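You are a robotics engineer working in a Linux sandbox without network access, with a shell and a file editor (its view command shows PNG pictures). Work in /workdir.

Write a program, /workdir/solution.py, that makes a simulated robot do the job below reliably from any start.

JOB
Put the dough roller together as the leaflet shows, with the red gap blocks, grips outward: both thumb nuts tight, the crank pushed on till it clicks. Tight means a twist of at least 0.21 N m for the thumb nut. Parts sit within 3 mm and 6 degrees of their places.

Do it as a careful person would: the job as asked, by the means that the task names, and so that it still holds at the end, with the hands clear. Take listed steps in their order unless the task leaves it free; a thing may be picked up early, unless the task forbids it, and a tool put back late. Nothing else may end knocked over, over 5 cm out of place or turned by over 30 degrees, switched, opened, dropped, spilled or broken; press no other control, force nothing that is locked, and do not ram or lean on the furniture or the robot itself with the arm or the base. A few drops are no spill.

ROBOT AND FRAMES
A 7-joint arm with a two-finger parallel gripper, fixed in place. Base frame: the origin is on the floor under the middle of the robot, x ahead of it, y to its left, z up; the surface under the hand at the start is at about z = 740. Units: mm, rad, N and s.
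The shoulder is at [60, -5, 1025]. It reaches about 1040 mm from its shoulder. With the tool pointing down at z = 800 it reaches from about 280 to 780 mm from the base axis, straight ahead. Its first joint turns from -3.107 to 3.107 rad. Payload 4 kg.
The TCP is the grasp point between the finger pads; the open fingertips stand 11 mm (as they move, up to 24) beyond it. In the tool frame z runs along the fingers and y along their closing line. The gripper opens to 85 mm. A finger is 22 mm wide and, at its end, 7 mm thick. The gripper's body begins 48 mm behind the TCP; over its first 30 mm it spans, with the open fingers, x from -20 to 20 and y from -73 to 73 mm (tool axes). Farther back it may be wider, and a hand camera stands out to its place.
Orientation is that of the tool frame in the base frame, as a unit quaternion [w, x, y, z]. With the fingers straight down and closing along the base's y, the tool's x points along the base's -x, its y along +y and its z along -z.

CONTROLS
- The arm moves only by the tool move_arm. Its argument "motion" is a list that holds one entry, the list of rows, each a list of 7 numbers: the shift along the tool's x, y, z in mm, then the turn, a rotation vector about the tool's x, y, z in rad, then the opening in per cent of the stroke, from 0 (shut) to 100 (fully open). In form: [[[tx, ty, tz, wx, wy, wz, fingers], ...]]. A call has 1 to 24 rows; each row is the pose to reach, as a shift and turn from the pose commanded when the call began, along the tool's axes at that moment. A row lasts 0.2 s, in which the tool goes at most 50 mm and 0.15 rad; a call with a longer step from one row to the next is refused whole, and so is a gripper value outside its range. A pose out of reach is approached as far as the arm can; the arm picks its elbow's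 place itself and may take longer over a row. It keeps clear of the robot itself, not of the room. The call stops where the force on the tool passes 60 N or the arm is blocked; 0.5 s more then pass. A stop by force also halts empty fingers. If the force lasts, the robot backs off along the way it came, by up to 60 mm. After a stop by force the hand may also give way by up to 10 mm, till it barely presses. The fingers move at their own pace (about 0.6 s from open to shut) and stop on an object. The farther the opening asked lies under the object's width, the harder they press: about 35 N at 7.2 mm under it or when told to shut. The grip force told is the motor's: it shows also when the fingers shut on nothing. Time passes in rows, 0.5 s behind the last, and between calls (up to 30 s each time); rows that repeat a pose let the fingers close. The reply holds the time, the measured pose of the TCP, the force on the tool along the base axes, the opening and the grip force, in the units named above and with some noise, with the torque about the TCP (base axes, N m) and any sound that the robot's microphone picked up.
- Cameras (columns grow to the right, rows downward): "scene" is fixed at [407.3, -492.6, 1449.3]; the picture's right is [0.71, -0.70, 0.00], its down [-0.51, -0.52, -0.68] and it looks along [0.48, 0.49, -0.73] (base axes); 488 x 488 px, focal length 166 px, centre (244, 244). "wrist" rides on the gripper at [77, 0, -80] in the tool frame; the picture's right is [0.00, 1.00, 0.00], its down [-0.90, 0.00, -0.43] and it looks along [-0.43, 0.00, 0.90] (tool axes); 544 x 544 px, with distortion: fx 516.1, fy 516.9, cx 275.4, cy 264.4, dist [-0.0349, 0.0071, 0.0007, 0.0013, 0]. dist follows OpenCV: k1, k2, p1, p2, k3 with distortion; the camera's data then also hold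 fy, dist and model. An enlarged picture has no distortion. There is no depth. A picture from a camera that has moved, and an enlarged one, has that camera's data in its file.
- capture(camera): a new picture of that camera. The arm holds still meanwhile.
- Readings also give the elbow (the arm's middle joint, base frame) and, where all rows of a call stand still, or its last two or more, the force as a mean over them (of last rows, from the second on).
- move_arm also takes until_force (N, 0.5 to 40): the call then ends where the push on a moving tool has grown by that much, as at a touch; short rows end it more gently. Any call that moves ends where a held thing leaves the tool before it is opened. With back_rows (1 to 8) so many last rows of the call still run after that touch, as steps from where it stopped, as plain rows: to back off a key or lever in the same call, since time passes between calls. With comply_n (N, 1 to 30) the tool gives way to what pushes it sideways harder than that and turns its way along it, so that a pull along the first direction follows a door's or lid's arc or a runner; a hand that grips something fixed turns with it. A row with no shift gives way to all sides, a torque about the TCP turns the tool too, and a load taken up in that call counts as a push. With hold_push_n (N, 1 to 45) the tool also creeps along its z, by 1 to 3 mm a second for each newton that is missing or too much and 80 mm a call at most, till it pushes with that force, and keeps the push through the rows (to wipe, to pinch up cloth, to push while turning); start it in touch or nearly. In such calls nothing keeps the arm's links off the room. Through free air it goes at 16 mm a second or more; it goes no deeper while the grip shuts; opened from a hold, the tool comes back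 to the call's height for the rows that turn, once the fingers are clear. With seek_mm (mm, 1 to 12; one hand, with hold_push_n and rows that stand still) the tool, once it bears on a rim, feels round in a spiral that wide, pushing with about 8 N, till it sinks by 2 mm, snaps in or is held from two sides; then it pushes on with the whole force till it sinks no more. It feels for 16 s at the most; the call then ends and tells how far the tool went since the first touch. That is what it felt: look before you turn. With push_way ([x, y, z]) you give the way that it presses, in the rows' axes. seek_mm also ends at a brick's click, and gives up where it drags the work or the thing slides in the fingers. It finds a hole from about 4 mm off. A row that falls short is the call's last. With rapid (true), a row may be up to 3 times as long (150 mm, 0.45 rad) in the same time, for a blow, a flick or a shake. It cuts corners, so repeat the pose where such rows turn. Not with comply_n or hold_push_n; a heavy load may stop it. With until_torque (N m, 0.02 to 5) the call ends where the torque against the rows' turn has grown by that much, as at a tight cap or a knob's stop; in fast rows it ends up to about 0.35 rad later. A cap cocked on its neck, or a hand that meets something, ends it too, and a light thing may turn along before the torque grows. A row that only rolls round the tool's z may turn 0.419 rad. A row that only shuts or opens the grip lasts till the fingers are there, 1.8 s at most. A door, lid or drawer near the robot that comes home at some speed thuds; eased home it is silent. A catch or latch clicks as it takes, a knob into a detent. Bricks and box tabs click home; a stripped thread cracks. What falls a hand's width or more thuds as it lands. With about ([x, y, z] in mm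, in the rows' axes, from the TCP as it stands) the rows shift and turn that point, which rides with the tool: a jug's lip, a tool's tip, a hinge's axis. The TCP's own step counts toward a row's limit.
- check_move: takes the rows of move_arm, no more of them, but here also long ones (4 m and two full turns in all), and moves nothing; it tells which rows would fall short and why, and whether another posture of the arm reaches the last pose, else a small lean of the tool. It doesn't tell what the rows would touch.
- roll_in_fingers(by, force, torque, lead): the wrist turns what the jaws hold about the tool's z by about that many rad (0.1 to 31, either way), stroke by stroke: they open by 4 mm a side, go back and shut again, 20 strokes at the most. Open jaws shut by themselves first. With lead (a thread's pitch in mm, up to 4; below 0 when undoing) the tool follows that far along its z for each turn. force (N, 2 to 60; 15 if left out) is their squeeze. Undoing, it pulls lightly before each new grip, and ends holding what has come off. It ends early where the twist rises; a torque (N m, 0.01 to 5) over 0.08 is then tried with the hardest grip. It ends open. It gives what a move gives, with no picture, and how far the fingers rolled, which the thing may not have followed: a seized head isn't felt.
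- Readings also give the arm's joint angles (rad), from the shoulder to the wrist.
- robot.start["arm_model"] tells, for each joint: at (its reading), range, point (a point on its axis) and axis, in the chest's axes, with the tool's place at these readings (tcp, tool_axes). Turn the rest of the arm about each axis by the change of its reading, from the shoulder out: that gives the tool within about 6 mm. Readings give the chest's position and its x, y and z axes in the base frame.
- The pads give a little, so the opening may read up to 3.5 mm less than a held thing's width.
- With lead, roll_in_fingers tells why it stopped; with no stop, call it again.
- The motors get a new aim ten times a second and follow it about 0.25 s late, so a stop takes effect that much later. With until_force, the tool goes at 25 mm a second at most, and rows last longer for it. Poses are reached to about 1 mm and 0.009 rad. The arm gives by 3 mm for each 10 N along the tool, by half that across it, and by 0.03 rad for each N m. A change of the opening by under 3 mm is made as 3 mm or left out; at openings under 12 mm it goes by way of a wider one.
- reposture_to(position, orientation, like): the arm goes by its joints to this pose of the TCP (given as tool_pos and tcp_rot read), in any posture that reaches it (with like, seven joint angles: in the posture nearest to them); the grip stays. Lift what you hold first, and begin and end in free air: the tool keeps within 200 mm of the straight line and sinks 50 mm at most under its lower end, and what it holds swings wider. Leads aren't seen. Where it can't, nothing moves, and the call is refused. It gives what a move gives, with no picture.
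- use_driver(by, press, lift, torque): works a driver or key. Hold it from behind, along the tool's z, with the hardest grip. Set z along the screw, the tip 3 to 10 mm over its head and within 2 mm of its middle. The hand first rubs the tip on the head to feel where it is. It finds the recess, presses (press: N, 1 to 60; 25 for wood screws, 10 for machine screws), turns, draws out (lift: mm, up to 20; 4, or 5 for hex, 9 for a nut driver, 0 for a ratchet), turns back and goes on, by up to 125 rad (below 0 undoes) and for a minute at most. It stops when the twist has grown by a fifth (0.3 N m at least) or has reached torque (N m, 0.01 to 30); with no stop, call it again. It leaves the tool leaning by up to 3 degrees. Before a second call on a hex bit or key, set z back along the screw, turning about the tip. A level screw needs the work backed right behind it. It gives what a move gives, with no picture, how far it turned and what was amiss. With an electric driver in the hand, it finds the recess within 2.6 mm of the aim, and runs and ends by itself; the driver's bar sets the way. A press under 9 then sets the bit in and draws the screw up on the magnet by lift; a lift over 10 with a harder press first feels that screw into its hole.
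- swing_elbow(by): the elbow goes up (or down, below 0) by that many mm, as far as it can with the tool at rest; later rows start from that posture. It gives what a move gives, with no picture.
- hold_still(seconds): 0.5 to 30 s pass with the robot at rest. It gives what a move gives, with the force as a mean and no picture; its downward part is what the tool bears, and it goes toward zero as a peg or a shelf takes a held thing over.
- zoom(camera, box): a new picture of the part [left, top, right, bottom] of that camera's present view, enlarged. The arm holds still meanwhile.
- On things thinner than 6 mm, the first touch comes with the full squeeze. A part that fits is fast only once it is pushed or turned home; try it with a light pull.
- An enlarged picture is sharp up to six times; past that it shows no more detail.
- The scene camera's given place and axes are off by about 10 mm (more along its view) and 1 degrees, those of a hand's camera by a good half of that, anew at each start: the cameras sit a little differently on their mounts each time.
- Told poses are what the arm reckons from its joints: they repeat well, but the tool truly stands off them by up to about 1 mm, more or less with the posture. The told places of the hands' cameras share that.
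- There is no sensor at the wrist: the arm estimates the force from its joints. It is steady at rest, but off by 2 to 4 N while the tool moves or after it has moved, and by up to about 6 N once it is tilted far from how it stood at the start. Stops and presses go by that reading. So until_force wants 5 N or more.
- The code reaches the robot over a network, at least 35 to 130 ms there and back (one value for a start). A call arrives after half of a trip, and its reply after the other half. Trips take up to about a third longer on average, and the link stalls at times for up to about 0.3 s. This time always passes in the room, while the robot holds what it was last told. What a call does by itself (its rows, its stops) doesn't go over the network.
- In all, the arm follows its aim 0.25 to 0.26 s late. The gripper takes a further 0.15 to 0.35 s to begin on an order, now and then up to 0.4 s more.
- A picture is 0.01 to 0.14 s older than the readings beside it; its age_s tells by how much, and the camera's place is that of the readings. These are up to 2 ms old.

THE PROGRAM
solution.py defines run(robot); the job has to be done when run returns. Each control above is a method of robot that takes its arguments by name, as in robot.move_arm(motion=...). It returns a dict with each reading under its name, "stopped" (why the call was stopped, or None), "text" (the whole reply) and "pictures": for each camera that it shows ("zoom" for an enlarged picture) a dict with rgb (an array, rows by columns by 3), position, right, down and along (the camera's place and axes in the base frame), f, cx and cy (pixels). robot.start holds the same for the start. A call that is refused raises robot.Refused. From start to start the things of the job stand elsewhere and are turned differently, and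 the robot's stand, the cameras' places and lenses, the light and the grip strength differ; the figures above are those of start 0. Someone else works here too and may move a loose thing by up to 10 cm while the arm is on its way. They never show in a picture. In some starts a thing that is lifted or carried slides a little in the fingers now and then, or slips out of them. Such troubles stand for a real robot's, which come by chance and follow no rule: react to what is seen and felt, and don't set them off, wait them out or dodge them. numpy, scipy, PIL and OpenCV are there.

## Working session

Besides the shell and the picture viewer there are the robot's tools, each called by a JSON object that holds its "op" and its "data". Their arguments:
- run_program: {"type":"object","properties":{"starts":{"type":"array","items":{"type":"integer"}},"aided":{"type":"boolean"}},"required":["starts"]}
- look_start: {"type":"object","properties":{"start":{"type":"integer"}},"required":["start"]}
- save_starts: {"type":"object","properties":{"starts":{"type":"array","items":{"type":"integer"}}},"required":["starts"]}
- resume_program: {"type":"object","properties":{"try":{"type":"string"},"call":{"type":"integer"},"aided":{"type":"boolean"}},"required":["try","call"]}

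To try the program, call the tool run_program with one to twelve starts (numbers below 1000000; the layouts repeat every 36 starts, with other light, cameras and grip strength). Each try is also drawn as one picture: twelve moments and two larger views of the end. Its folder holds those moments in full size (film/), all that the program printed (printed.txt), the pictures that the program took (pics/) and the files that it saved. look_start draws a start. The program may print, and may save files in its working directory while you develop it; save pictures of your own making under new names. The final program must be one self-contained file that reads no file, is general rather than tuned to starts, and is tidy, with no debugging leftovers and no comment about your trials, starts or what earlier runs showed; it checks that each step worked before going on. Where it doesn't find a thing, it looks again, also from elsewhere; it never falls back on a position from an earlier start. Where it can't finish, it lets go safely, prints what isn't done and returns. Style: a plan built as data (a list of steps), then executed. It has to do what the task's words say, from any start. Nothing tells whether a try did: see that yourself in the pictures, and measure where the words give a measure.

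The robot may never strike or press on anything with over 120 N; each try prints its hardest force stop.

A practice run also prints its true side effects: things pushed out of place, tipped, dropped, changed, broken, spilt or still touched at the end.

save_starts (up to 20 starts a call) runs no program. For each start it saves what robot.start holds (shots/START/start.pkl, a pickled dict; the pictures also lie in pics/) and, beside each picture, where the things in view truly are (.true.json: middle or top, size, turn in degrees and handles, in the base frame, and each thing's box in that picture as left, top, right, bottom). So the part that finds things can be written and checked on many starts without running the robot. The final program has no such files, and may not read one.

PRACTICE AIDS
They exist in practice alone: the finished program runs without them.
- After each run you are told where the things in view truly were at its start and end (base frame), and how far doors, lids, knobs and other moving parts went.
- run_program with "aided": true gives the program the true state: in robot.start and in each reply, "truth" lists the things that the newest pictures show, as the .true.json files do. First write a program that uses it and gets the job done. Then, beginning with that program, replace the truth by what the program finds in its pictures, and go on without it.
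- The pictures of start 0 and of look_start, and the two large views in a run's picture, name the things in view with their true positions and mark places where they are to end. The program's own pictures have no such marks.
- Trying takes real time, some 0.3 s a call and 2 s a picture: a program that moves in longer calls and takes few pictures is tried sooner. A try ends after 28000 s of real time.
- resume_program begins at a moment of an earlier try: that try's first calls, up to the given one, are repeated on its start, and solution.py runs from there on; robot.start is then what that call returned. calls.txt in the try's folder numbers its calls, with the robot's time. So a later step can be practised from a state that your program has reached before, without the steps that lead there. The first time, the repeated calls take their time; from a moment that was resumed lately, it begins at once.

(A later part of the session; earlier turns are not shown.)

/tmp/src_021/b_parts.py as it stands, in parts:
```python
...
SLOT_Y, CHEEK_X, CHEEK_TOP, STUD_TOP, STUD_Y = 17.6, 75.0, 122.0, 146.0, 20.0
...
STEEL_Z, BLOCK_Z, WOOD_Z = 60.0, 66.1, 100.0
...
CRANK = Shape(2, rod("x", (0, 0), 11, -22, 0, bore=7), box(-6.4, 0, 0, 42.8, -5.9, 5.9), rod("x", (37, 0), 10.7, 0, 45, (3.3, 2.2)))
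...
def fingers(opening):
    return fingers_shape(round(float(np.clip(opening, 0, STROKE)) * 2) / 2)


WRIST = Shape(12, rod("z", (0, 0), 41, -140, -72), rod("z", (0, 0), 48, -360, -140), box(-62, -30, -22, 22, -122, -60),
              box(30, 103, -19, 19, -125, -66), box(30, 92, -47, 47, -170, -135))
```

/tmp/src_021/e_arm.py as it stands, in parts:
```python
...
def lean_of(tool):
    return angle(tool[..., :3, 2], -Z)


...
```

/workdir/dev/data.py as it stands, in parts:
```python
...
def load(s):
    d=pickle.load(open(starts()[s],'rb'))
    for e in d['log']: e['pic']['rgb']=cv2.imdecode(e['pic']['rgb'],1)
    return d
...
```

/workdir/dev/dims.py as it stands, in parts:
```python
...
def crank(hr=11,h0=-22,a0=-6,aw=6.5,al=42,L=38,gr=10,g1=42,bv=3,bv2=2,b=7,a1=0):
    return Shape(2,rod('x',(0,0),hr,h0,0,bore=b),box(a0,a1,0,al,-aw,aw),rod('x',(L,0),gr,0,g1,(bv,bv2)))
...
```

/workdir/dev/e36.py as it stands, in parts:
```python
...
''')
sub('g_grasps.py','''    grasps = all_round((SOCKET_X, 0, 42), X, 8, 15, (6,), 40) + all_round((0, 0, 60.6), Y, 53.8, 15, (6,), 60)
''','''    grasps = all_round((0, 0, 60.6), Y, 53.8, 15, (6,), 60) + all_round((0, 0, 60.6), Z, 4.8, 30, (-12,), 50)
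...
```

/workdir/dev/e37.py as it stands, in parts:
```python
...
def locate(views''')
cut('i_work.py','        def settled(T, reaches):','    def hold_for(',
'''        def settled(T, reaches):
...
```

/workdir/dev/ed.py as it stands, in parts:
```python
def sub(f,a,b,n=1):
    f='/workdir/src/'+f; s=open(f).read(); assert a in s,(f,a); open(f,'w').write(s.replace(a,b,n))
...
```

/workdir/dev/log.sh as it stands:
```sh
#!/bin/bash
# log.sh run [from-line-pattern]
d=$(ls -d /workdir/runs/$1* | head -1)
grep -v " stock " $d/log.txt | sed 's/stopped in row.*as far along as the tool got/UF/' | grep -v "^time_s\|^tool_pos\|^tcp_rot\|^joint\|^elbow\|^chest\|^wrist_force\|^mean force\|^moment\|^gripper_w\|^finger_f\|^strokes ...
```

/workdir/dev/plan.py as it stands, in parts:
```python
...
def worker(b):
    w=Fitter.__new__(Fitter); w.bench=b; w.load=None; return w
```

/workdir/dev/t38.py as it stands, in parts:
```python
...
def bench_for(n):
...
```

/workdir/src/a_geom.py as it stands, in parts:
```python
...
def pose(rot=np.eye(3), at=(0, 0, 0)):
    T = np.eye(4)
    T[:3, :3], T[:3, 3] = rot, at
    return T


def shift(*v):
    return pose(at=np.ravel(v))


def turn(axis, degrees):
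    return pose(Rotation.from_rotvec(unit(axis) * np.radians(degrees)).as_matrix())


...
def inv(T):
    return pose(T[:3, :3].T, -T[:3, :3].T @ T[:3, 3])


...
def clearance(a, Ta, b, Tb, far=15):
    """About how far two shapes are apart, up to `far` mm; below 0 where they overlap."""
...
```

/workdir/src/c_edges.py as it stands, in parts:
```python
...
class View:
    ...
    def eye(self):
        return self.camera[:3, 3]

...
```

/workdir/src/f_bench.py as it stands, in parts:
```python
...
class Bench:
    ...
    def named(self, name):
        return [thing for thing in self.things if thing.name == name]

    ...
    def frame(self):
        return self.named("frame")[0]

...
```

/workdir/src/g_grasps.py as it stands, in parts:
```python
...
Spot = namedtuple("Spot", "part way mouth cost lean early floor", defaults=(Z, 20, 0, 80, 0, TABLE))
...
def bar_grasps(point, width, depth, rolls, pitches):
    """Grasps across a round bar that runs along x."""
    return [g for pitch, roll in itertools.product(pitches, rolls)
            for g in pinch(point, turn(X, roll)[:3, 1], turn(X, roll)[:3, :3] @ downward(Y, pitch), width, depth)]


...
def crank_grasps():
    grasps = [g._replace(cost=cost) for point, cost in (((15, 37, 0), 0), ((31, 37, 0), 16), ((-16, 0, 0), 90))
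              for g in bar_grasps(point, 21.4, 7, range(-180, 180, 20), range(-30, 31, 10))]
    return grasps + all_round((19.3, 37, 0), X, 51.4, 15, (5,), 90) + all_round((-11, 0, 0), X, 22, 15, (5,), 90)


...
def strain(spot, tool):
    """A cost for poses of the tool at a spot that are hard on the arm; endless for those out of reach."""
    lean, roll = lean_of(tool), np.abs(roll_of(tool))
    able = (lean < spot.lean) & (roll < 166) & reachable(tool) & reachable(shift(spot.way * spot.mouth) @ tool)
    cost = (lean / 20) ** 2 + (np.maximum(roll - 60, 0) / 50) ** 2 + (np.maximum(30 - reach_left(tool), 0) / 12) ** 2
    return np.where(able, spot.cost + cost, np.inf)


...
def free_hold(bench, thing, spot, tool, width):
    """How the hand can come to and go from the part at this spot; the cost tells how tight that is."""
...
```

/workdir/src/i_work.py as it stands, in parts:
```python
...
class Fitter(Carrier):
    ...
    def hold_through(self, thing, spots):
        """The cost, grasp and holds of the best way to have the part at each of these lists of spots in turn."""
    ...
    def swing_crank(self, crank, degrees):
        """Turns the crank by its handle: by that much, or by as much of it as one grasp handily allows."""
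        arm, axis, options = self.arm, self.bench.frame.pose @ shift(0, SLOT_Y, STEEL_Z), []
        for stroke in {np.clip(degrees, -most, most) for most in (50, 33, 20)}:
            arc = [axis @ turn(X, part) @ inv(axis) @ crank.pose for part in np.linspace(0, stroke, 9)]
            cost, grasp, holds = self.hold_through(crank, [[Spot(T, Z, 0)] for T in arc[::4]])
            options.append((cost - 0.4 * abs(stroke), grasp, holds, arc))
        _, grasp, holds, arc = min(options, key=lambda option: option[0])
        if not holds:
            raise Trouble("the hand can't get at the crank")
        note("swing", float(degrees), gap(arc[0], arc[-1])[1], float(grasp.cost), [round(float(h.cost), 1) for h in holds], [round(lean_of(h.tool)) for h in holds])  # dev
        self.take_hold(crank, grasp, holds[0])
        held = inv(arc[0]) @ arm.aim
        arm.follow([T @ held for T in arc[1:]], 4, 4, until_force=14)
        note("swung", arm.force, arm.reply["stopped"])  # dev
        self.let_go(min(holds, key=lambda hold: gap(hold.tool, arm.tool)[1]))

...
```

```bash
cd /workdir && cat src/h_scout.py src/b_parts.py; cat dev/t37.py dev/t38.py dev/plan.py
```

```text
# ---------------------------------------------------------------- moving about and looking

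STOCK = [("leaflet", 1), ("frame", 1), ("bridge", 1), ("board", 2), ("wooden roller", 1), ("steel roller", 1),
         ("red block", 2), ("blue block", 2), ("thumb nut", 2), ("crank", 1), ("feed table", 1)]
SEEN = 0.36


class Scout:
    """Moves the arm through free air, and keeps the bench up to date from the hand camera."""

    def __init__(self, robot):
        self.robot, self.arm, self.bench = robot, Arm(robot), Bench(robot.start["pictures"]["scene"]["position"])
        self.camera = Camera(robot.start["pictures"]["wrist"], self.arm.tool)
        self.load, self.width, self.origin = None, 0, None

    def route(self, goal):
        def unbumped(legs):
            path = dense([arm.aim, *sum(legs, [])], 14, 7)
            return not any(max(gap(T, bump)) < 20 for bump in arm.bumps for T in path)

        arm = self.arm
        routes = filter(unbumped, self.bench.routes(arm.aim, arm.roll, goal, arm.opening, self.load))
        return next((legs for legs in itertools.islice(routes, 4) if not legs or arm.reaches(sum(legs, []))), None)

    def travel(self, goal):
        legs = self.route(goal)
        for leg in legs or ():
            self.arm.go(*thinned([self.arm.aim, *leg])[1:], mm=45 if self.load is None else 32)
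        return legs is not None

    def look(self, point=None, radius=1e4):
        if self.load is not None:
            self.load[0].pose = self.arm.tool @ self.load[1]
        window = self.camera.window(self.arm.tool, self.arm.tool[:3, 3] if point is None else point, radius)
        picture = self.robot.zoom(camera="wrist", box=window)["pictures"]["zoom"]
        return View(picture, self.camera, self.arm.tool, self.arm.opening)

    def survey(self, ahead=0):
        """Pictures of the whole table from above."""
        views, side = [], np.sign(self.arm.tool[1, 3] + 0.01)
        for k, y in enumerate((265 * side, 0, -265 * side)):
            for x, z, lean in [(640, 1290, 10), (560, 1270, 40)][::-1 if k == 1 else 1]:
                for more in (0, 6, 12):
                    tool = turn(X, y / 36) @ turn(Y, -lean - more) @ turn(Z, 180) @ DOWN
                    if self.travel(shift((x + ahead - 5 * more, y, z) - (tool @ self.camera.on_tool)[:3, 3]) @ tool):
                        views.append(self.look())
                        break
        if not views:
            raise Trouble("the arm can't get over the table")
        return views

    def viewpoints(self, point, distance, eyes, target):
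        """Poses of the tool that aim the camera at the point from other sides than `eyes`, the handiest first."""
        out, options = unit((point - SHOULDER) * (1, 1, 0)), []
        marks = apply(target.pose, target.shape.core)
        for lean, roll in itertools.product((0, 12, 24, 36), range(-150, 151, 30)):
            tool = tool_at(point, out * np.sin(np.radians(lean)) - Z * np.cos(np.radians(lean)), roll)
            camera = tool @ self.camera.on_tool @ self.camera.mount
            eye = point - distance * camera[:3, 2]
            tool = shift(eye - camera[:3, 3]) @ tool
            if (14 < angle(eye - point, Z) < 50 and all(angle(eye - point, e - point) > 30 for e in eyes)
                    and reachable(tool, 4)):
                hidden = np.any([shape.hides(apply(inv(T), eye), apply(inv(T), marks), -0.5)
                                 for shape, T in self.bench.others(target)] or [marks[:, 0] * 0], axis=0).mean()
                options.append((lean + 0.15 * abs(roll - self.arm.roll) + 0.1 * abs(roll) + 150 * hidden, tool))
        tools = (tool for _, tool in sorted(options, key=lambda option: option[0]))
        return (tool for tool in tools if self.bench.hand_room(tool, self.arm.opening, far=20) > 18)

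    def views_of(self, thing, count=2, distance=270, radius=None, eyes=()):
        views = []
        for _ in range(count):
            tools = self.viewpoints(thing.middle, distance, [*eyes, *(view.eye for view in views)], thing)
            if any(map(self.travel, itertools.islice(tools, 8))):
                views.append(self.look(thing.middle, radius or thing.shape.radius + 28))
        if not views and not eyes:
            raise Trouble(f"the camera can't get a view of the {thing.name}")
        return views

    def stock_up(self, views, stock=STOCK, lost=None):
        """Finds in views of the whole table those things of the stock that aren't known; tells whether all are now."""
        bench = self.bench
        for name, count in stock:
            while len(bench.named(name)) < count:
                score, T = find(views, KINDS[name], bench.others(lost), bench.top)
                note("stock", name, score, T)  # dev
                if score < SEEN:
                    break
                if name == "board":
                    T = fit(views, BOARD_SHAPE, level(T), bench.others(lost), prior=level_prior(level(T), 0.2, 0.05))
                bench.things.append(Thing(KINDS[name], T))
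        bench.place_cradles()
        return all(len(bench.named(name)) == count for name, count in stock)

    def take_stock(self):
        """Surveys the table, calibrates the camera on the fingers and the frame, and finds all things."""
        bench, views, spare = self.bench, self.survey(), [-70, 50]
        find_pads(views[::2])
        self.camera.table[:] = np.median(np.concatenate([view.tones[~view.covered()] for view in views]), 0)
        bench.set_top(table_top(views))
        while not self.stock_up(views, STOCK[:2]) and spare:
            views += self.survey(spare.pop())
        if not bench.named("frame"):
            raise Trouble("the frame was not found")
        close = self.views_of(bench.frame, 4, 370, 160)
        bench.frame.pose = calibrate(self.camera.mount, views, close, FRAME, level(bench.frame.pose))
        note("calibrated", offset(np.eye(4), self.camera.mount), agreement(close, FRAME, bench.frame.pose))  # dev
        while not self.stock_up(views) and spare:
            views += self.survey(spare.pop())

    def review(self, lost):
        """After a thing has moved: surveys the table, and finds anew what else isn't seen in its place. Gives the views."""
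        def stands(thing):
            fixed = thing is lost or thing.seat is not None or thing.name in ("leaflet", "frame", "cradles")
            return fixed or thing.name != "board" and merit(views, thing.kind, thing.pose, bench.others(thing, lost)) > 0.42

        bench, views = self.bench, self.survey()
        if agreement(views, FRAME, bench.frame.pose, bench.others(bench.frame)) < 0.3:
            self.follow_frame()
        bench.things = [thing for thing in bench.things if stands(thing)]
        self.stock_up(views, lost=lost)
        return views

    def find_again(self, thing):
        """Looks for a thing that isn't where it was: all over the table, and from closer where it was."""
        bench, kind, best = self.bench, thing.kind, (0, None)
        close = self.views_of(thing, 3, 400, 1e4)
        wide = self.review(thing)
        others = bench.others(thing)
        for looks in (lambda: close, lambda: wide, lambda: self.survey(-70)):
            views = looks()
            best = best_of([best, find(views, kind, others, bench.top)])
            note("find again", thing.name, *best)  # dev
            if best[0] < kind.sure + 0.1:
                score, T = find_askew(views, kind, others, bench.lookalikes(thing), bench.top)
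                best = best_of([best, (0.85 * score, T)])
                note("find askew", thing.name, *best)  # dev
            if best[0] >= SEEN:
                break
        if best[0] < SEEN / 2:
            raise Trouble(f"the {thing.name} was not found")
        thing.pose = best[1]

    def inspect(self, thing):
        """Measures a loose part from close by."""
        bench, kind = self.bench, thing.kind
        for attempt in range(3):
            views, others, before = self.views_of(thing), bench.others(thing), thing.pose
            rests = [*kind.rests, (thing.pose[2, :3], lowest(kind.shape, thing.pose))]
            score, T = locate(views, kind, rests, thing.middle, 22, others, bench.lookalikes(thing))
            note("inspect", thing.name, score, T)  # dev
            if score > 0.4:
                if kind.shape is STEEL:
                    T = max((T @ twin for twin in spun(Z, 180)), key=lambda U: agreement(views, SPLINE, U, others))
                thing.pose = fit(views, kind.shape, T, others, (2, 1.2, 0.8, 0.6))
                show(views, [(kind.shape, thing.pose)], others)  # dev
                moves = apply(thing.pose, [0 * Z, kind.shape.middle]) - apply(before, [0 * Z, kind.shape.middle])
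                if attempt == 0 and np.linalg.norm(moves[:, :2], axis=1).min() > 14:
                    self.review(thing)
                return
            self.find_again(thing)
        raise Trouble(f"the {thing.name} could not be made out")

    def measure_frame(self, views):
        """Fits the frame to the views; tells whether they bear it out."""
        frame = self.bench.frame
        others = self.bench.others(frame)
        T = fit(views, FRAME, frame.pose, others, prior=near(frame.pose, (6, 6, 1), (0.15, 0.15, 3)))
        score = agreement(views, FRAME, T, others)
        note("frame", score, offset(frame.pose, T))  # dev
        if score > 0.33:
            self.bench.move_frame(T)
        return score > 0.33

    def follow_frame(self):
        """Finds the frame anew after it has been moved."""
        frame = self.bench.frame
        loose = [(thing.shape, thing.pose) for thing in self.bench.things if thing.seat is None and thing is not frame]
        score, T = find(self.views_of(frame, 2, 450, 1e4), frame.kind._replace(tint=None), loose, self.bench.top)
        note("follow frame", score, T)  # dev
        if score < 0.3:
            raise Trouble("the frame was not found")
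        self.bench.move_frame(level(T))
        self.measure_frame(self.views_of(frame, 2, 370, 160))


def level(T):
    """The pose set flat on the table."""
    return shift(*T[:2, 3], TABLE) @ turn(Z, heading(T[:3, 0]))


# ---------------------------------------------------------------- the parts and the hand
# The frame's axes: x along the rollers toward the crank, y from the sockets to the back, z up.

SLOT_Y, CHEEK_X, CHEEK_TOP, STUD_TOP, STUD_Y = 17.6, 75.0, 122.0, 146.0, 20.0
SOCKET_X, SOCKET_Y, SOCKET_TOP = 40.0, -35.5, 32.2
STEEL_Z, BLOCK_Z, WOOD_Z = 60.0, 66.1, 100.0
TABLE, BOARD = 740.0, 750.0
SIDES = (1, -1)


def frame_shape():
    solids = [box(-94.8, 94.8, -67.4, 67.4, 0.5, 11.7)]
    for side in SIDES:
        lo, hi = sorted((side * (CHEEK_X - 5.6), side * (CHEEK_X + 5.6)))
        outlines = [[(-40, 11.7), (40, 11.7), (31.6, 54), (-31.6, 54)]]
        post = [(6.7, 54), (31.6, 54), (31.6, 118.7), (29, CHEEK_TOP), (9.3, CHEEK_TOP), (6.7, 117.5)]
        outlines += [post, [(-y, z) for y, z in post[::-1]]]
        solids += [prism([(SLOT_Y + y, z) for y, z in outline], "x", lo, hi) for outline in outlines]
        solids.append(rod("z", (side * CHEEK_X, SLOT_Y - side * STUD_Y), 4, CHEEK_TOP, STUD_TOP, (0, 1)))
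        solids.append(rod("z", (side * SOCKET_X, SOCKET_Y), 8.9, 11.7, SOCKET_TOP, bore=5.9))
    return Shape(3, *solids)


def roller_shape(*more):
    return Shape(3, rod("x", (0, 0), 18, -62, 62, (1, 1)), rod("x", (0, 0), 9, -68.2, 68.2, (2.8, 2.8)),
                 rod("x", (0, 0), 6, -83, 83, (1, 1)), *more)


def block_shape(height):
    return Shape(1.5, box(-13.2, 0, -6, 6, 0, height), box(0, 3.4, -9.9, 9.9, 0.3, height),
                 box(3.4, 16, -7, 7, height - 16.9, height), box(-16, -13.2, -8.8, 8.8, 3.3, height - 5.8))


def bridge_shape():
    solids = [rod("x", (0, 7), 6.9, -63, 63)]
    for side in SIDES:
        solids += [box(side * 63.1, side * 87, -32, 32, 0, 7.8), box(side * 69, side * 81, -6, 6, -15.5, 0),
                   rod("z", (side * CHEEK_X, -side * STUD_Y), 5, 7.7, 7.8, bore=5)]
    return Shape(3, *solids)


def feed_shape():
    solids = [box(-57.8, 57.8, -26.9, 26.9, 58.2, 63)]
    for side in SIDES:
        solids += [box(side * 53.2, side * 57.8, -26.9, 26.9, 63, 77.9), rod("z", (side * SOCKET_X, 0), 4, 0, 58.2, (1.5, 0))]
    return Shape(3, *solids)


def leaflet_shape():
    """A sheet that leans back from its foot at y = 0, with the space of its stand behind it."""
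    wedge = prism([(0, 0), (193, 0), (153, 263), (150, 265), (0, 5)], "x", -210, 210)
    up, out = np.array([0, 0.5, 0.866]), np.array([0, -0.866, 0.5])
    lines = [((-210, s), (210, s)) for s in (0, 95, 182.5, 269.5, 300)]
    lines += [((x, 0), (x, 300)) for x in (-210, 210)] + [((x, 95), (x, 269.5)) for x in (-101, 0, 101)]
    edges = [(x0 * X + s0 * up + 5 * Z, x1 * X + s1 * up + 5 * Z, out, -out) for (x0, s0), (x1, s1) in lines]
    return Shape(6, wedge._replace(edges=edges))


FRAME = frame_shape()
STEEL = roller_shape(rod("x", (0, 0), 5, 83, 103, (0, 1.5)))
WOOD = roller_shape()
SPLINE = Shape(1.5, STEEL.solids[-1])
RED, BLUE = block_shape(27.9), block_shape(25.5)
BRIDGE = bridge_shape()
NUT = Shape(1.5, rod("z", (0, 0), 14.75, 5, 15, bore=4), rod("z", (0, 0), 8, 0, 5, bore=4))
FEED = feed_shape()
CRANK = Shape(2, rod("x", (0, 0), 11, -22, 0, bore=7), box(-6.4, 0, 0, 42.8, -5.9, 5.9), rod("x", (37, 0), 10.7, 0, 45, (3.3, 2.2)))
LEAFLET = leaflet_shape()
BOARD_SHAPE = Shape(5, box(-115, 115, -140, 140, 0, 10))
CRADLES = Shape(3, *(rod("z", (side * 40, 84), 13, 10, 30) for side in SIDES),
                *(box(x - 5.5, x + 5.5, y - 3, y + 3, 10, 22) for x in (-45, 25) for y in (-113, -75, -38, 0)))
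STEEL_CRADLE = (-10, -94, 28)

STROKE = 85.0
DOWN = turn(Y, 180)


def fingertip(opening):
    """How far the fingertips stand beyond the TCP: they swing on links."""
    return np.sqrt(57.15 ** 2 - (opening / 2 - 5.1) ** 2) - 32.9


def pads(opening):
    half, tip = opening / 2, fingertip(opening)
    outline = [(tip - 37.4, -11), (tip - 3, -11), (tip, -8), (tip, 8), (tip - 3, 11), (tip - 37.4, 11)]
    return [prism(outline, "y", *sorted((side * half, side * (half + 6.6)))) for side in SIDES]


def pad_shape(opening):
    return Shape(1.5, *pads(opening))


@lru_cache(None)
def fingers_shape(opening):
    half, tip = opening / 2, fingertip(opening)
    knuckle = np.array([55.3, -63.8]) + np.array([6.8, -23.8]) * opening / STROKE
    links = [(half + 1, tip - 38), (half + 14, tip - 38), (half + 32, tip - 46), knuckle + (7, 4), knuckle + (7, -7),
             (30, -95), (5, -80)]
    solids = pads(opening) + [box(-20, 20, -25, 25, -80, -48)]
    for side in SIDES:
        solids.append(box(-7.5, 7.5, side * (half + 6.6), side * (half + 13.4), tip - 38, tip - 4))
        solids.append(prism(hull([(side * y, z) for y, z in links]), "x", -19.5, 19.5))
    return Shape(4, *solids)


def fingers(opening):
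    return fingers_shape(round(float(np.clip(opening, 0, STROKE)) * 2) / 2)


WRIST = Shape(12, rod("z", (0, 0), 41, -140, -72), rod("z", (0, 0), 48, -360, -140), box(-62, -30, -22, 22, -122, -60),
              box(30, 103, -19, 19, -125, -66), box(30, 92, -47, 47, -170, -135))
from plan import *
G['note']=lambda *a:None
b=bench_of(sorted(glob.glob('/workdir/runs/022_start80/state*.pkl'))[-1]); w=worker(b); crank=b.named('crank')[0]
axis=b.frame.pose@shift(0,SLOT_Y,STEEL_Z); p0=crank.pose
for off in (40,19,0):
    T=axis@turn(X,off-87.46)@inv(axis)@p0; crank.pose=T; why={}
    print(off,[(o.name,round(clearance(CRANK,T,o.shape,o.pose,60))) for o in b.things if clearance(CRANK,T,o.shape,o.pose,60)<60])
    ok=[]
    for g in grasps_of('crank'):
        tool=T@g.tool; s=float(strain(Spot(T,Z,0),tool))
        if np.isfinite(s):
            h=free_hold(b,crank,Spot(T,Z,0),tool,g.width)
            if h: ok.append((g.width,g.cost,round(lean_of(tool)),round(roll_of(tool)),round(s+h.cost),round(float(b.hand_room(tool,g.width+9,[crank])),1)))
    print(len(ok),ok[:14])
from plan import *
import json,time
G['note']=lambda *a:None
b0=bench_of(sorted(glob.glob('/workdir/runs/022_start80/state*.pkl'))[-1])
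def bench_for(n):
    th={t['name']:t for f in glob.glob(f'/workdir/shots/{n}/pics/*.true.json') for t in json.load(open(f))['things']}
    b=bench_of(sorted(glob.glob('/workdir/runs/022_start80/state*.pkl'))[-1]); b.ends=(-1e4,1e4)
    b.things=[t for t in b.things if t.seat is not None or t.name in('frame','leaflet')]
    f=th['dough roller frame']; b.move_frame(shift(*f['centre'][:2],740)@turn(Z,f['yaw']))
    l=th['dough roller leaflet']; L=b.named('leaflet')[0]; L.pose=shift(l['centre'][0]-355,l['centre'][1]+60,0)@L.pose
    for nm in('roller board','crank board'):
        if nm in th: b.things.append(Thing(KINDS['board'],shift(*th[nm]['centre'][:2],740)@turn(Z,th[nm]['yaw']-90)))
    return b,f
if __name__=='__main__':
  gs=[g._replace(cost=x) for x in (15,31,38) for g in bar_grasps((x,37,0),21.4,7,range(-180,180,10),range(-30,41,10))]
  gs=[g for g in gs if clearance(fingers(g.width + 2), g.tool, CRANK, np.eye(4)) > 0.3 and clearance(WRIST, g.tool, CRANK, np.eye(4)) > 3]
  for n in map(int,sys.argv[1:]):
    b,f=bench_for(n); crank=b.named('crank')[0]; T=b.frame.pose@shift(107.7,SLOT_Y,STEEL_Z)@turn(X,-90); crank.pose=T; ok={}
    for g in gs:
        tool=T@g.tool; s=float(strain(Spot(T,Z,0),tool))
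        if np.isfinite(s):
            h=free_hold(b,crank,Spot(T,Z,0),tool,g.width)
            if h:
                p=(inv(b.frame.pose)@tool)[:3,2]; ok.setdefault(g.cost,set()).add(round(np.degrees(np.arctan2(p[1],-p[2]))))
    print(n,f['centre'][:2],f['yaw'],{x:sorted(v) for x,v in ok.items() if x!=15},flush=True)
import sys; sys.path.insert(0,'/workdir/dev')
from data import *
G=src(); globals().update(G)
def bench_of(f):
    s=pickle.load(open(f,'rb')); b=Bench([0,0,3000])
    b.set_top(np.unpackbits(s['top'])[:GRID[...,0].size].reshape(GRID.shape[:2])>0)
    for n,T,seat in [(n.replace("bosses","cradles"),T,q) for n,T,q in s["things"]]:
        t=Thing(KINDS[n],T); t.seat=seat; b.things.append(t)
    return b
def worker(b):
    w=Fitter.__new__(Fitter); w.bench=b; w.load=None; return w
```

```bash
cd /workdir && W=170 dev/log.sh 022_start80 | tail -50; ls shots | tr '\n' ' '
```

```text
 537  1081s c91    truth roller crank err [-0.1 -0.6 1.5] nominal [-0.5 -0.4 0.4] tilt 90 0.92
 538  1081s c91 frame 0.19 [-2.4 -0.5 0.1 | 0.0 -0.0 -0.3]
 540  1084s c91 SOUND ['heard: snap']
 540  1084s c91 fed in -0.50 [4.7 -0.8 -0.9] None
 540  1084s c91 pushed ['heard: snap']
 550  1096s c91 frame 0.68 [-0.2 -0.1 -0.3 | -0.0 -0.0 -0.2]
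 550  1096s c94 at seat? crank 0.73 -0.01 0.79
 550  1096s c94 STEP crank's handle straight down 
 550  1096s c94 crank off 87.46
 550  1096s c97 swing -87.46 33.00 0.00 [3.3, 5.8, 9.7] [23, 39, 56]
 553  1105s c97 before grasp 0.67 [0.1 0.0 -0.0 | -0.0 -0.1 -0.2]
 557  1113s c97 gripped 22.00 40.90 [1.7 -1.7 0.6] [0.7 0.2 0.1 | 0.2 -0.1 -0.0]
 558  1117s c97 swung [-0.9 0.2 -0.5] None
 567  1129s c97 frame 0.54 [0.5 -0.1 0.1 | 0.0 0.0 0.2]
 567  1129s c98 at seat? crank 0.66 -0.12 0.79
 567  1129s c98 crank off 40.19
 567  1129s c100 swing -40.19 20.00 0.00 [5.5, 7.3, 15.1] [30, 40, 50]
 570  1135s c100 before grasp 0.70 [0.1 0.6 -0.6 | 0.1 0.1 0.2]
 574  1142s c100 gripped 22.00 40.90 [0.0 -2.0 1.2] [-0.1 -0.2 0.2 | 0.1 0.1 0.0]
 575  1145s c100 swung [-0.4 0.1 0.0] None
 584  1156s c100 frame 0.59 [0.5 0.3 0.2 | 0.0 -0.0 -0.1]
 584  1156s c101 at seat? crank 0.71 -0.52 1.27
 584  1156s c101 crank off 20.51
 584  1156s c102 TROUBLE the hand can't get at the crank <663.0 56.2 962.0 yaw120 tilt168>
 590  1164s c102 frame 0.59 [-0.5 -0.2 0.1 | -0.0 -0.0 -0.1]
 590  1164s c103 at seat? crank 0.70 -0.19 0.83
 590  1164s c103 crank off 19.17
 590  1164s c103 TROUBLE the hand can't get at the crank <738.1 -12.9 977.9 yaw-29 tilt168>
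 596  1170s c103 frame 0.62 [-0.2 0.1 0.2 | -0.0 0.0 -0.1]
 596  1170s c104 at seat? crank 0.68 0.03 1.01
 596  1170s c104 crank off 19.30
 596  1170s c104 TROUBLE the hand can't get at the crank <727.9 63.2 972.7 yaw91 tilt180>
 602  1177s c104 frame 0.61 [-0.2 0.1 -0.1 | -0.0 0.0 -0.0]
 602  1177s c105 at seat? crank 0.69 0.03 0.76
 602  1177s c105 crank off 19.34
 602  1177s c106 TROUBLE the hand can't get at the crank <737.0 -15.0 978.1 yaw-30 tilt168>
 608  1184s c106 frame 0.61 [0.1 -0.2 0.1 | -0.0 0.0 0.0]
 608  1184s c107 at seat? crank 0.69 0.04 0.98
 608  1184s c107 crank off 19.26
 608  1184s c107 TROUBLE the hand can't get at the crank <727.8 64.4 971.5 yaw91 tilt180>
 614  1191s c107 frame 0.61 [0.1 0.1 0.0 | -0.0 0.0 0.1]
 614  1191s c108 at seat? crank 0.70 -0.02 0.96
 614  1191s c108 crank off 19.41
 614  1191s c108 TROUBLE the hand can't get at the crank <737.0 -14.0 979.2 yaw-30 tilt168>
 620  1197s c108 frame 0.58 [-0.1 -0.3 0.1 | -0.0 0.0 0.2]
 620  1197s c109 at seat? crank 0.65 -0.05 1.13
 620  1197s c109 crank off 19.39
 620  1197s c110 TROUBLE the hand can't get at the crank <728.0 63.9 971.8 yaw91 tilt180>
 626  1205s c110 frame 0.60 [0.2 0.2 0.0 | -0.0 0.0 -0.2]
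 626  1205s c111 at seat? crank 0.67 -0.07 0.99
0 1 10 11 12 13 14 15 16 17 18 19 2 20 21 22 23 24 25 26 27 28 29 3 30 31 32 33 34 35 4 5 6 7 8 9 
```

```bash
cd /workdir && cat src/a_geom.py
```

```text
import itertools
from collections import namedtuple
from functools import cached_property, lru_cache

import cv2
import numpy as np
from scipy.spatial.transform import Rotation

X, Y, Z = np.eye(3)


# ---------------------------------------------------------------- poses (4 x 4, mm)

def unit(v):
    v = np.asarray(v, float)
    return v / np.maximum(np.linalg.norm(v, axis=-1, keepdims=True), 1e-12)


def pose(rot=np.eye(3), at=(0, 0, 0)):
    T = np.eye(4)
    T[:3, :3], T[:3, 3] = rot, at
    return T


def shift(*v):
    return pose(at=np.ravel(v))


def turn(axis, degrees):
    return pose(Rotation.from_rotvec(unit(axis) * np.radians(degrees)).as_matrix())


def spun(axis, step):
    return [turn(axis, a) for a in range(0, 360, step)]


def inv(T):
    return pose(T[:3, :3].T, -T[:3, :3].T @ T[:3, 3])


def apply(T, points):
    return np.asarray(points, float) @ T[:3, :3].T + T[:3, 3]


def rotvec(rot):
    return Rotation.from_matrix(rot[:3, :3]).as_rotvec()


def nudged(T, step):
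    """T shifted by step[:3] and turned about its own origin by step[3:], in the outer axes."""
    return pose(Rotation.from_rotvec(step[3:]).as_matrix() @ T[:3, :3], T[:3, 3] + step[:3])


def offset(A, B):
    """The step that nudges A onto B."""
    return np.r_[B[:3, 3] - A[:3, 3], rotvec(B[:3, :3] @ A[:3, :3].T)]


def gap(A, B):
    """Distance (mm) and angle (degrees) between two poses."""
    step = offset(A, B)
    return np.linalg.norm(step[:3]), np.degrees(np.linalg.norm(step[3:]))


def angle(a, b):
    return np.degrees(np.arccos(np.clip((unit(a) * unit(b)).sum(-1), -1, 1)))


def swing(a, b):
    """The least turn that takes direction a to direction b."""
    axis = np.cross(a, b)
    if np.linalg.norm(axis) < 1e-9:
        axis = np.cross(a, X if abs(a[0]) < 0.9 else Y)
    return turn(axis, angle(a, b))


def heading(v):
    return np.degrees(np.arctan2(v[..., 1], v[..., 0]))


# ---------------------------------------------------------------- shapes from convex solids

# edges: rows of start, end and the normals of the two faces; rods: rows of start, end, radius
Solid = namedtuple("Solid", "planes corners edges rods")
AXES = {"x": np.array([Y, Z, X]), "y": np.array([Z, X, Y]), "z": np.eye(3)}


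def prism(outline, axis, lo, hi):
    """A convex outline (anticlockwise, in the two axes that follow `axis`) drawn from lo to hi."""
    u, v, w = AXES[axis]
    ring = np.array([a * u + b * v for a, b in outline])
    ahead = np.roll(ring, -1, 0)
    normals = unit(np.cross(ahead - ring, w))
    edges = []
    for i, (a, b, n) in enumerate(zip(ring, ahead, normals)):
        edges += [(a + lo * w, b + lo * w, n, -w), (a + hi * w, b + hi * w, n, w),
                  (a + lo * w, a + hi * w, n, normals[i - 1])]
    planes = np.vstack([np.c_[normals, (normals * ring).sum(1)], [*w, hi], [*-w, -lo]])
    return Solid(planes, np.vstack([ring + lo * w, ring + hi * w]), edges, [])


def hull(points):
    points = np.array(points, np.float32)
    return cv2.convexHull(points)[:, 0].astype(float)


def box(x0, x1, y0, y1, z0, z1):
    (x0, x1), (y0, y1) = sorted((x0, x1)), sorted((y0, y1))
    return prism([(x0, y0), (x1, y0), (x1, y1), (x0, y1)], "z", z0, z1)


def circle(axis, centre, radius, level, n1, n2, count=48):
    """Edges round `axis`; n1 and n2 are the faces' normals as (radial, axial)."""
    u, v, w = AXES[axis]
    middle = centre[0] * u + centre[1] * v + level * w
    count = int(np.clip(radius * 3, 16, count))
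    half = np.pi / count
    edges = []
    for a in np.arange(count) * 2 * half:
        out = np.cos(a) * u + np.sin(a) * v
        side = np.cross(w, out) * radius * half
        at = middle + radius * out
        edges.append((at - side, at + side, n1[0] * out + n1[1] * w, n2[0] * out + n2[1] * w))
    return edges


def rod(axis, centre, radius, lo, hi, bevel=(0, 0), bore=0):
    """A cylinder with bevelled ends; a bore shows as a circle on both of them."""
    u, v, w = AXES[axis]
    middle = centre[0] * u + centre[1] * v
    a = np.arange(12) * np.pi / 6
    out = np.outer(np.cos(a), u) + np.outer(np.sin(a), v)
    planes = [np.c_[out, out @ middle + radius * np.cos(np.pi / 12)], [*w, hi], [*-w, -lo]]
    edges, corners = [], []
    for level, sign, cut in ((lo, -1, bevel[0]), (hi, 1, bevel[1])):
        corners += [middle + out * radius + (level - sign * cut) * w, middle + out * (radius - cut) + level * w]
        slope = unit([1, sign]) if cut else (1, 0)
        edges += circle(axis, centre, radius - cut, level, slope, (0, sign))
        if cut:
            edges += circle(axis, centre, radius, level - sign * cut, (1, 0), slope)
            normals = unit(out + sign * w)
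            planes.append(np.c_[normals, (normals * corners[-1]).sum(1) - 0.04 * radius])
        if bore:
            edges += circle(axis, centre, bore, level, (0, sign), (0, sign))
    limb = (middle + (lo + bevel[0]) * w, middle + (hi - bevel[1]) * w, radius)
    return Solid(np.vstack(planes), np.vstack(corners), edges, [limb])


class Shape:
    """A union of convex solids, with points along its edges every `spacing` mm."""

    def __init__(self, spacing, *solids):
        self.solids = solids
        self.planes = np.vstack([s.planes for s in solids])
        self.first_plane = np.cumsum([0] + [len(s.planes) for s in solids[:-1]])
        self.corners = np.vstack([s.corners for s in solids])
        self.low, self.high = self.corners.min(0), self.corners.max(0)
        self.middle = (self.low + self.high) / 2
        self.radius = np.linalg.norm(self.corners - self.middle, axis=1).max()

        def along(a, b):
            count = max(1, int(np.linalg.norm(b - a) / spacing + 0.377))
            return [(a + (b - a) * (k + 0.5) / count, unit(b - a)) for k in range(count)]

        marks = np.array([(p, t, n1, n2) for s in solids for a, b, n1, n2 in s.edges for p, t in along(a, b)])
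        point, _, n1, n2 = marks.transpose(1, 0, 2)
        keep = self.distance(point) > -0.1
        for top, side in ((n1, n2), (n2, n1)):
            beyond = point + 0.5 * unit(side - top * (side * top).sum(1, keepdims=True))
            flush = (self.distance(beyond - 0.2 * top) < 0) & (self.distance(beyond + 0.2 * top) > 0)
            keep &= ~flush | ((top * side).sum(1) > 0.99)
        self.marks = marks[keep]
        self.limbs = np.array([(*p, *t, r) for s in solids for a, b, r in s.rods for p, t in along(a, b)]).reshape(-1, 7)
        centre, axis, radius = self.limbs[:, :3], self.limbs[:, 3:6], self.limbs[:, 6:]
        u, v = np.roll(axis, 1, 1) * radius, np.roll(axis, 2, 1) * radius
        flanks = [centre + np.cos(a) * u + np.sin(a) * v for a in np.arange(8) * np.pi / 4]
        self.skin = np.vstack([self.corners, self.marks[:, 0], *flanks])

    def distance(self, points):
        """A lower bound of each point's distance from the shape; below 0 inside."""
        heights = points @ self.planes[:, :3].T - self.planes[:, 3]
        return np.maximum.reduceat(heights, self.first_plane, axis=1).min(1)

    def hides(self, eye, points, grow):
        """Which points the shape, grown by `grow` mm, hides from the eye."""
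        room = self.planes[:, 3] + grow - self.planes[:, :3] @ eye
        rate = (points - eye) @ self.planes[:, :3].T
        rate[np.abs(rate) < 1e-9] = 1e-9
        reach = room / rate
        enter = np.maximum.reduceat(np.where(rate < 0, reach, 0), self.first_plane, axis=1)
        leave = np.minimum.reduceat(np.where(rate > 0, reach, 1), self.first_plane, axis=1)
        return (np.maximum(enter, 0) < np.minimum(leave, 1)).any(1)

    @cached_property
    def core(self):
        """A few points spread through the shape's inside."""
        points = np.random.default_rng(0).uniform(self.low, self.high, (900, 3))
        return points[self.distance(points) < 0][:32]

    def outline(self, eye, coarse=False):
        """Edge points that show from the eye, their tangents, and which of them bound the shape."""
        point, tangent, n1, n2 = self.marks.transpose(1, 0, 2)
        sight = unit(eye - point)
        f1, f2 = (n1 * sight).sum(1), (n2 * sight).sum(1)
        bounds = np.minimum(f1, f2) <= 0
        show = np.maximum(f1, f2) > 0.03
        points, tangents, bounding = [point[show]], [tangent[show]], [bounds[show]]
        centre, axis, radius = self.limbs[:, :3], self.limbs[:, 3:6], self.limbs[:, 6:]
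        out = eye - centre
        out -= axis * (out * axis).sum(1, keepdims=True)
        ratio = radius / np.maximum(np.linalg.norm(out, axis=1, keepdims=True), 1.01 * radius)
        for sign in (-1, 1):
            points.append(centre + radius * (ratio * unit(out) + sign * np.sqrt(1 - ratio ** 2) * np.cross(axis, unit(out))))
            tangents.append(axis)
            bounding.append(np.ones(len(axis), bool))
        every = sum(map(len, points)) // 110 + 1 if coarse else 1
        points, tangents, bounding = (np.concatenate(a)[::every] for a in (points, tangents, bounding))
        free = ~self.hides(eye, points, -0.15)
        return points[free], tangents[free], bounding[free]


def clearance(a, Ta, b, Tb, far=15):
    """About how far two shapes are apart, up to `far` mm; below 0 where they overlap."""
    if np.linalg.norm(apply(Ta, a.middle) - apply(Tb, b.middle)) > a.radius + b.radius + far:
        return far
    least = far
    for shape, other, T in ((a, b, inv(Ta) @ Tb), (b, a, inv(Tb) @ Ta)):
        points = apply(T, other.skin)
        points = points[((points > shape.low - least) & (points < shape.high + least)).all(1)]
        if len(points):
            least = min(least, shape.distance(points).min())
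    return least


def lowest(shape, T):
    return apply(T, shape.corners)[:, 2].min()
```

```bash
cd /workdir/dev && python - <<'E'
import json,glob
for n in range(36):
    th={t['name']:t for f in glob.glob(f'/workdir/shots/{n}/pics/*.true.json') for t in json.load(open(f))['things']}
    f=th.get('dough roller frame'); l=th.get('dough roller leaflet')
    import numpy as np
    c=np.array(f['centre'][:2]); y=np.radians(f['yaw'])
    h=c+np.array([np.cos(y),np.sin(y)])*140+np.array([-np.sin(y),np.cos(y)])*17.6
    print(n,f['centre'][:2],f['yaw'],'handle',h.round(),round(np.hypot(*h)),l and l['centre'])
E
```

```text
0 [535.0, -82.0] 77.0 handle [549.  58.] 552 [305.0, -63.0, 873.0]
1 [649.0, -39.0] 86.0 handle [641. 102.] 649 [302.0, -9.0, 873.0]
2 [538.0, -65.0] -64.0 handle [ 615. -183.] 642 None
3 [617.0, 70.0] 177.0 handle [476.  60.] 480 [352.0, 12.0, 873.0]
4 [528.0, 7.0] -122.0 handle [ 469. -121.] 484 [305.0, 40.0, 873.0]
5 [613.0, -135.0] 76.0 handle [630.   5.] 630 [355.0, -110.0, 873.0]
6 [612.0, -80.0] -93.0 handle [ 622. -221.] 660 [355.0, -69.0, 873.0]
7 [602.0, -52.0] 178.0 handle [461. -65.] 466 [355.0, -60.0, 873.0]
8 [627.0, -52.0] 21.0 handle [751.  15.] 752 [355.0, -60.0, 873.0]
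9 [661.0, 84.0] -90.0 handle [679. -56.] 681 None
10 [608.0, 31.0] -173.0 handle [471.  -4.] 471 [347.0, 5.0, 873.0]
11 [610.0, -66.0] 166.0 handle [470. -49.] 472 [305.0, -60.0, 873.0]
12 [687.0, -74.0] -86.0 handle [ 714. -212.] 745 [355.0, -110.0, 873.0]
13 [562.0, 182.0] -63.0 handle [641.  65.] 645 None
14 [547.0, -48.0] -8.0 handle [688. -50.] 690 [305.0, -60.0, 873.0]
15 [730.0, -48.0] 145.0 handle [605.  18.] 605 [407.0, 45.0, 873.0]
16 [647.0, -102.0] 178.0 handle [ 506. -115.] 519 [306.0, -102.0, 873.0]
17 [537.0, -68.0] -150.0 handle [ 425. -153.] 451 [305.0, -60.0, 873.0]
18 [645.0, 9.0] 105.0 handle [592. 140.] 608 [305.0, 40.0, 873.0]
19 [624.0, -82.0] -165.0 handle [ 493. -135.] 512 [351.0, -71.0, 873.0]
20 [640.0, 5.0] 84.0 handle [637. 146.] 654 [304.0, 15.0, 873.0]
21 [593.0, 31.0] -134.0 handle [508. -82.] 515 None
22 [688.0, -54.0] -173.0 handle [551. -89.] 558 [405.0, -60.0, 873.0]
23 [574.0, -123.0] -113.0 handle [ 535. -259.] 595 [355.0, -110.0, 873.0]
24 [635.0, 97.0] 12.0 handle [768. 143.] 782 None
25 [671.0, -56.0] -103.0 handle [ 657. -196.] 685 [355.0, -60.0, 873.0]
26 [612.0, -46.0] -81.0 handle [ 651. -182.] 676 [405.0, -23.0, 873.0]
27 [681.0, -55.0] 85.0 handle [676.  86.] 681 [358.0, -127.0, 873.0]
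28 [542.0, -79.0] 76.0 handle [559.  61.] 562 [299.0, -114.0, 873.0]
29 [568.0, -10.0] 143.0 handle [446.  60.] 450 [299.0, -7.0, 873.0]
30 [583.0, -16.0] -83.0 handle [ 618. -153.] 636 [309.0, 20.0, 873.0]
31 [662.0, -58.0] -85.0 handle [ 692. -196.] 719 [351.0, -90.0, 873.0]
32 [627.0, -88.0] -150.0 handle [ 515. -173.] 543 [355.0, -60.0, 873.0]
33 [585.0, -99.0] -166.0 handle [ 453. -150.] 478 [304.0, -205.0, 873.0]
34 [632.0, 158.0] 157.0 handle [496. 197.] 534 [313.0, 165.0, 873.0]
35 [581.0, -73.0] -87.0 handle [ 606. -212.] 642 [362.0, -76.0, 873.0]
```

```bash
cd /workdir/dev && python - <<'E'
s=open('t38.py').read()
s=s.replace("l=th['dough roller leaflet']; L","l=th.get('dough roller leaflet',{'centre':[355,f['centre'][1]-40]}); L")
s=s[:s.index("if __name__")]
open('t38.py','w').write(s)
E
cat > t39.py <<'E'
from t38 import *
gs=[g._replace(cost=(x,d)) for x in (15,31,38) for d in (7,3) for g in bar_grasps((x,37,0),21.4,d,range(-180,180,10),range(-30,41,10))]
gs=[g for g in gs if clearance(fingers(g.width + 2), g.tool, CRANK, np.eye(4)) > 0.3 and clearance(WRIST, g.tool, CRANK, np.eye(4)) > 3]
for n in map(int,sys.argv[1:]):
    b,f=bench_for(n); crank=b.named('crank')[0]; T=b.frame.pose@shift(107.7,SLOT_Y,STEEL_Z)@turn(X,-90); crank.pose=T; ok={}
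    for g in gs:
        tool=T@g.tool; s=float(strain(Spot(T,Z,0),tool))
        if np.isfinite(s):
            h=free_hold(b,crank,Spot(T,Z,0),tool,g.width)
            if h:
                p=(inv(b.frame.pose)@tool)[:3,2]; ok.setdefault(g.cost,set()).add(round(np.degrees(np.arctan2(p[1],-p[2]))))
    print(n,f['centre'][:2],f['yaw'],flush=True)
    for x,v in ok.items(): print('   ',x,sorted(v))
E
time python t39.py 8 24 14 12 22 33 32 17
```

```text
8 [627.0, -52.0] 21.0
    (15, 7) [-40]
    (15, 3) [-50, -40]
    (31, 7) [-40, -30, -20]
    (31, 3) [-50, -40, -30, -20]
    (38, 7) [-40, -30, -20]
    (38, 3) [-50, -40, -30, -20]
24 [635.0, 97.0] 12.0
    (31, 3) [-50]
    (38, 3) [-50, 50]
14 [547.0, -48.0] -8.0
    (15, 7) [-40, 40]
    (15, 3) [-50, -40, 40, 50]
    (31, 7) [-40, -20, -10, 0, 10, 20, 30, 40]
    (31, 3) [-50, -40, -20, -10, 0, 10, 20, 30, 40, 50]
    (38, 7) [-40, -30, -20, -10, 0, 10, 20, 30, 40]
    (38, 3) [-50, -40, -30, -20, -10, 0, 10, 20, 30, 40, 50]
12 [687.0, -74.0] -86.0
    (15, 7) [10, 20, 30, 40]
    (15, 3) [10, 20, 30, 40, 50]
    (31, 7) [0, 10, 20, 30, 40]
    (31, 3) [0, 10, 20, 30, 40, 50]
    (38, 7) [0, 10, 20, 30, 40]
    (38, 3) [0, 10, 20, 30, 40, 50]
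22 [688.0, -54.0] -173.0
    (15, 7) [-40]
    (15, 3) [-50, -40]
    (31, 7) [-40]
    (31, 3) [-50, -40]
    (38, 7) [-40]
    (38, 3) [-50, -40]
33 [585.0, -99.0] -166.0
    (15, 7) [-40, -30]
    (15, 3) [-50, -40, -30, -20, -10]
    (31, 7) [-40, -30]
    (31, 3) [-50, -40, -30]
    (38, 7) [-40]
    (38, 3) [-50, -40, -30]
32 [627.0, -88.0] -150.0
    (15, 7) [-40, -30, -20]
    (15, 3) [-50, -40, -30, -20, -10]
    (31, 7) [-40, -30, -20, -10]
    (31, 3) [-50, -40, -30, -20, -10]
    (38, 7) [-40, -30, -20]
    (38, 3) [-50, -40, -30, -20]
17 [537.0, -68.0] -150.0
    (15, 7) [-40]
    (15, 3) [-50, -40]
    (31, 7) [-40]
    (31, 3) [-50, -40]
    (38, 7) [-40]
    (38, 3) [-50, -40]
real	0m12.857s
user	0m12.771s
sys	0m0.051s
```

```bash
cd /workdir/dev && cat ed.py && cat > e38.py <<'E'
from ed import *
sub('g_grasps.py','''    grasps = [g._replace(cost=cost) for point, cost in (((15, 37, 0), 0), ((31, 37, 0), 16), ((-16, 0, 0), 90))
              for g in bar_grasps(point, 21.4, 7, range(-180, 180, 20), range(-30, 31, 10))]
''','''    places = [((15, 37, 0), 7, 0), ((31, 37, 0), 7, 16), ((37, 37, 0), 3, 40), ((-16, 0, 0), 7, 90)]
    grasps = [g._replace(cost=cost) for point, depth, cost in places
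              for g in bar_grasps(point, 21.4, depth, range(-180, 180, 10), range(-30, 41, 10))]
''')
sub('i_work.py','for most in (50, 33, 20)}','for most in (50, 33, 20, 10)}')
E
python e38.py && cat > t40.py <<'E'
from t38 import *
def plan(w,crank,degrees):
    axis, options = w.bench.frame.pose @ shift(0, SLOT_Y, STEEL_Z), []
    for stroke in {np.clip(degrees, -most, most) for most in (50, 33, 20, 10)}:
        arc = [axis @ turn(X, part) @ inv(axis) @ crank.pose for part in np.linspace(0, stroke, 9)]
        cost, grasp, holds = w.hold_through(crank, [[Spot(T, Z, 0)] for T in arc[::4]])
        options.append((cost - 0.4 * abs(stroke), grasp, holds, arc, stroke))
    return min(options, key=lambda option: option[0])
for n in map(int,sys.argv[1:]):
  for off0 in (87,-87):
    b,f=bench_for(n); crank=b.named('crank')[0]; w=worker(b); off=off0; out=[]; t=time.time()
    while abs(off)>3.5:
        crank.pose=b.frame.pose@shift(107.7,SLOT_Y,STEEL_Z)@turn(X,off-90)
        c,g,h,arc,s=plan(w,crank,-off)
        if not h: out.append(f'STUCK at {off}'); break
        out.append(f'{s}(c{g.cost},l{round(lean_of(h[0].tool))}-{round(lean_of(h[-1].tool))})'); off+=s
    print(n,off0,out,round(time.time()-t),flush=True)
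E
(python t40.py 8 24 14 12 > /tmp/a.txt & python t40.py 22 33 32 17 > /tmp/b.txt; wait); cat /tmp/a.txt /tmp/b.txt
```

```text
def sub(f,a,b,n=1):
    f='/workdir/src/'+f; s=open(f).read(); assert a in s,(f,a); open(f,'w').write(s.replace(a,b,n))
def cut(f,a,b,new):
    f='/workdir/src/'+f; s=open(f).read(); i=s.index(a); j=s.index(b,i) if b else len(s); open(f,'w').write(s[:i]+new+s[j:])
8 87 ['-33(c0,l10-37)', '-10(c0,l28-37)', '-10(c0,l28-37)', '-10(c0,l28-37)', '-10(c0,l36-46)', '-10(c16,l28-37)', '-4(c16,l28-31)'] 33
8 -87 ['20(c40,l48-29)', '33(c40,l58-26)', '34(c16,l55-22)'] 7
24 87 ['-20(c0,l25-44)', '-10(c16,l25-34)', '-10(c16,l34-44)', 'STUCK at 47'] 19
24 -87 ['10(c16,l25-34)', '10(c16,l25-34)', '10(c16,l25-34)', '20(c40,l25-44)', '10(c40,l34-44)', '10(c40,l44-54)', 'STUCK at -17'] 12
14 87 ['-33(c0,l10-37)', '-10(c0,l28-37)', '-10(c0,l28-37)', '-34(c40,l26-14)'] 48
14 -87 ['20(c0,l23-43)', '20(c0,l25-44)', '10(c0,l25-34)', '37(c40,l20-22)'] 33
12 87 ['-50(c0,l70-34)', '-20(c0,l46-34)', '-17(c0,l39-31)'] 19
12 -87 ['33(c0,l20-41)', '20(c0,l31-39)', '20(c0,l31-39)', '14(c0,l31-36)'] 48
22 87 ['-50(c0,l12-44)', '-10(c0,l25-34)', '-10(c0,l30-38)', '-10(c16,l33-43)', '-7(c0,l34-41)'] 35
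22 -87 ['33(c0,l20-41)', '10(c0,l28-37)', '10(c0,l28-37)', '10(c0,l28-37)', '10(c40,l54-44)', '10(c40,l45-35)', '4(c40,l44-40)'] 26
33 87 ['-50(c0,l12-44)', '-20(c0,l30-37)', '-17(c0,l32-41)'] 32
33 -87 ['33(c0,l16-47)', '10(c0,l28-37)', '10(c0,l28-37)', '10(c0,l28-37)', '20(c40,l55-35)', '4(c0,l44-41)'] 24
32 87 ['-50(c0,l12-44)', '-20(c0,l30-37)', '-17(c16,l30-36)'] 30
32 -87 ['20(c0,l20-30)', '10(c0,l25-34)', '10(c0,l25-34)', '10(c0,l25-34)', '10(c0,l25-34)', '27(c16,l46-31)'] 32
17 87 ['-50(c0,l12-44)', '-10(c0,l25-34)', '-10(c0,l30-38)', '-10(c16,l33-43)', '-7(c0,l34-41)'] 37
17 -87 ['STUCK at -87'] 2
```

```bash
cd /workdir && grep -n "places = \[((15" src/g_grasps.py; grep -n "50, 33, 20, 10" src/i_work.py; ls runs/002_start1 runs/002_start1/pics | head -40; ls runs | tail -22; ls dev/o0 dev/o1 | head
```

```text
77:    places = [((15, 37, 0), 7, 0), ((31, 37, 0), 7, 16), ((37, 37, 0), 3, 40), ((-16, 0, 0), 7, 90)]
317:        for stroke in {np.clip(degrees, -most, most) for most in (50, 33, 20, 10)}:
runs/002_start1:
pics

runs/002_start1/pics:
000_scene.json
000_scene.png
000_wrist.json
000_wrist.png
019_start2
019_start32
019_start4
019_start9
020_start36
020_start38
020_start41
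020_start43
020_start52
020_start58
021_start72
021_start77
021_start78
021_start80
021_start84
021_start86
021_start88
021_start94
022_start78
022_start80
022_start84
022_start86
dev/o0
dev/o1
```

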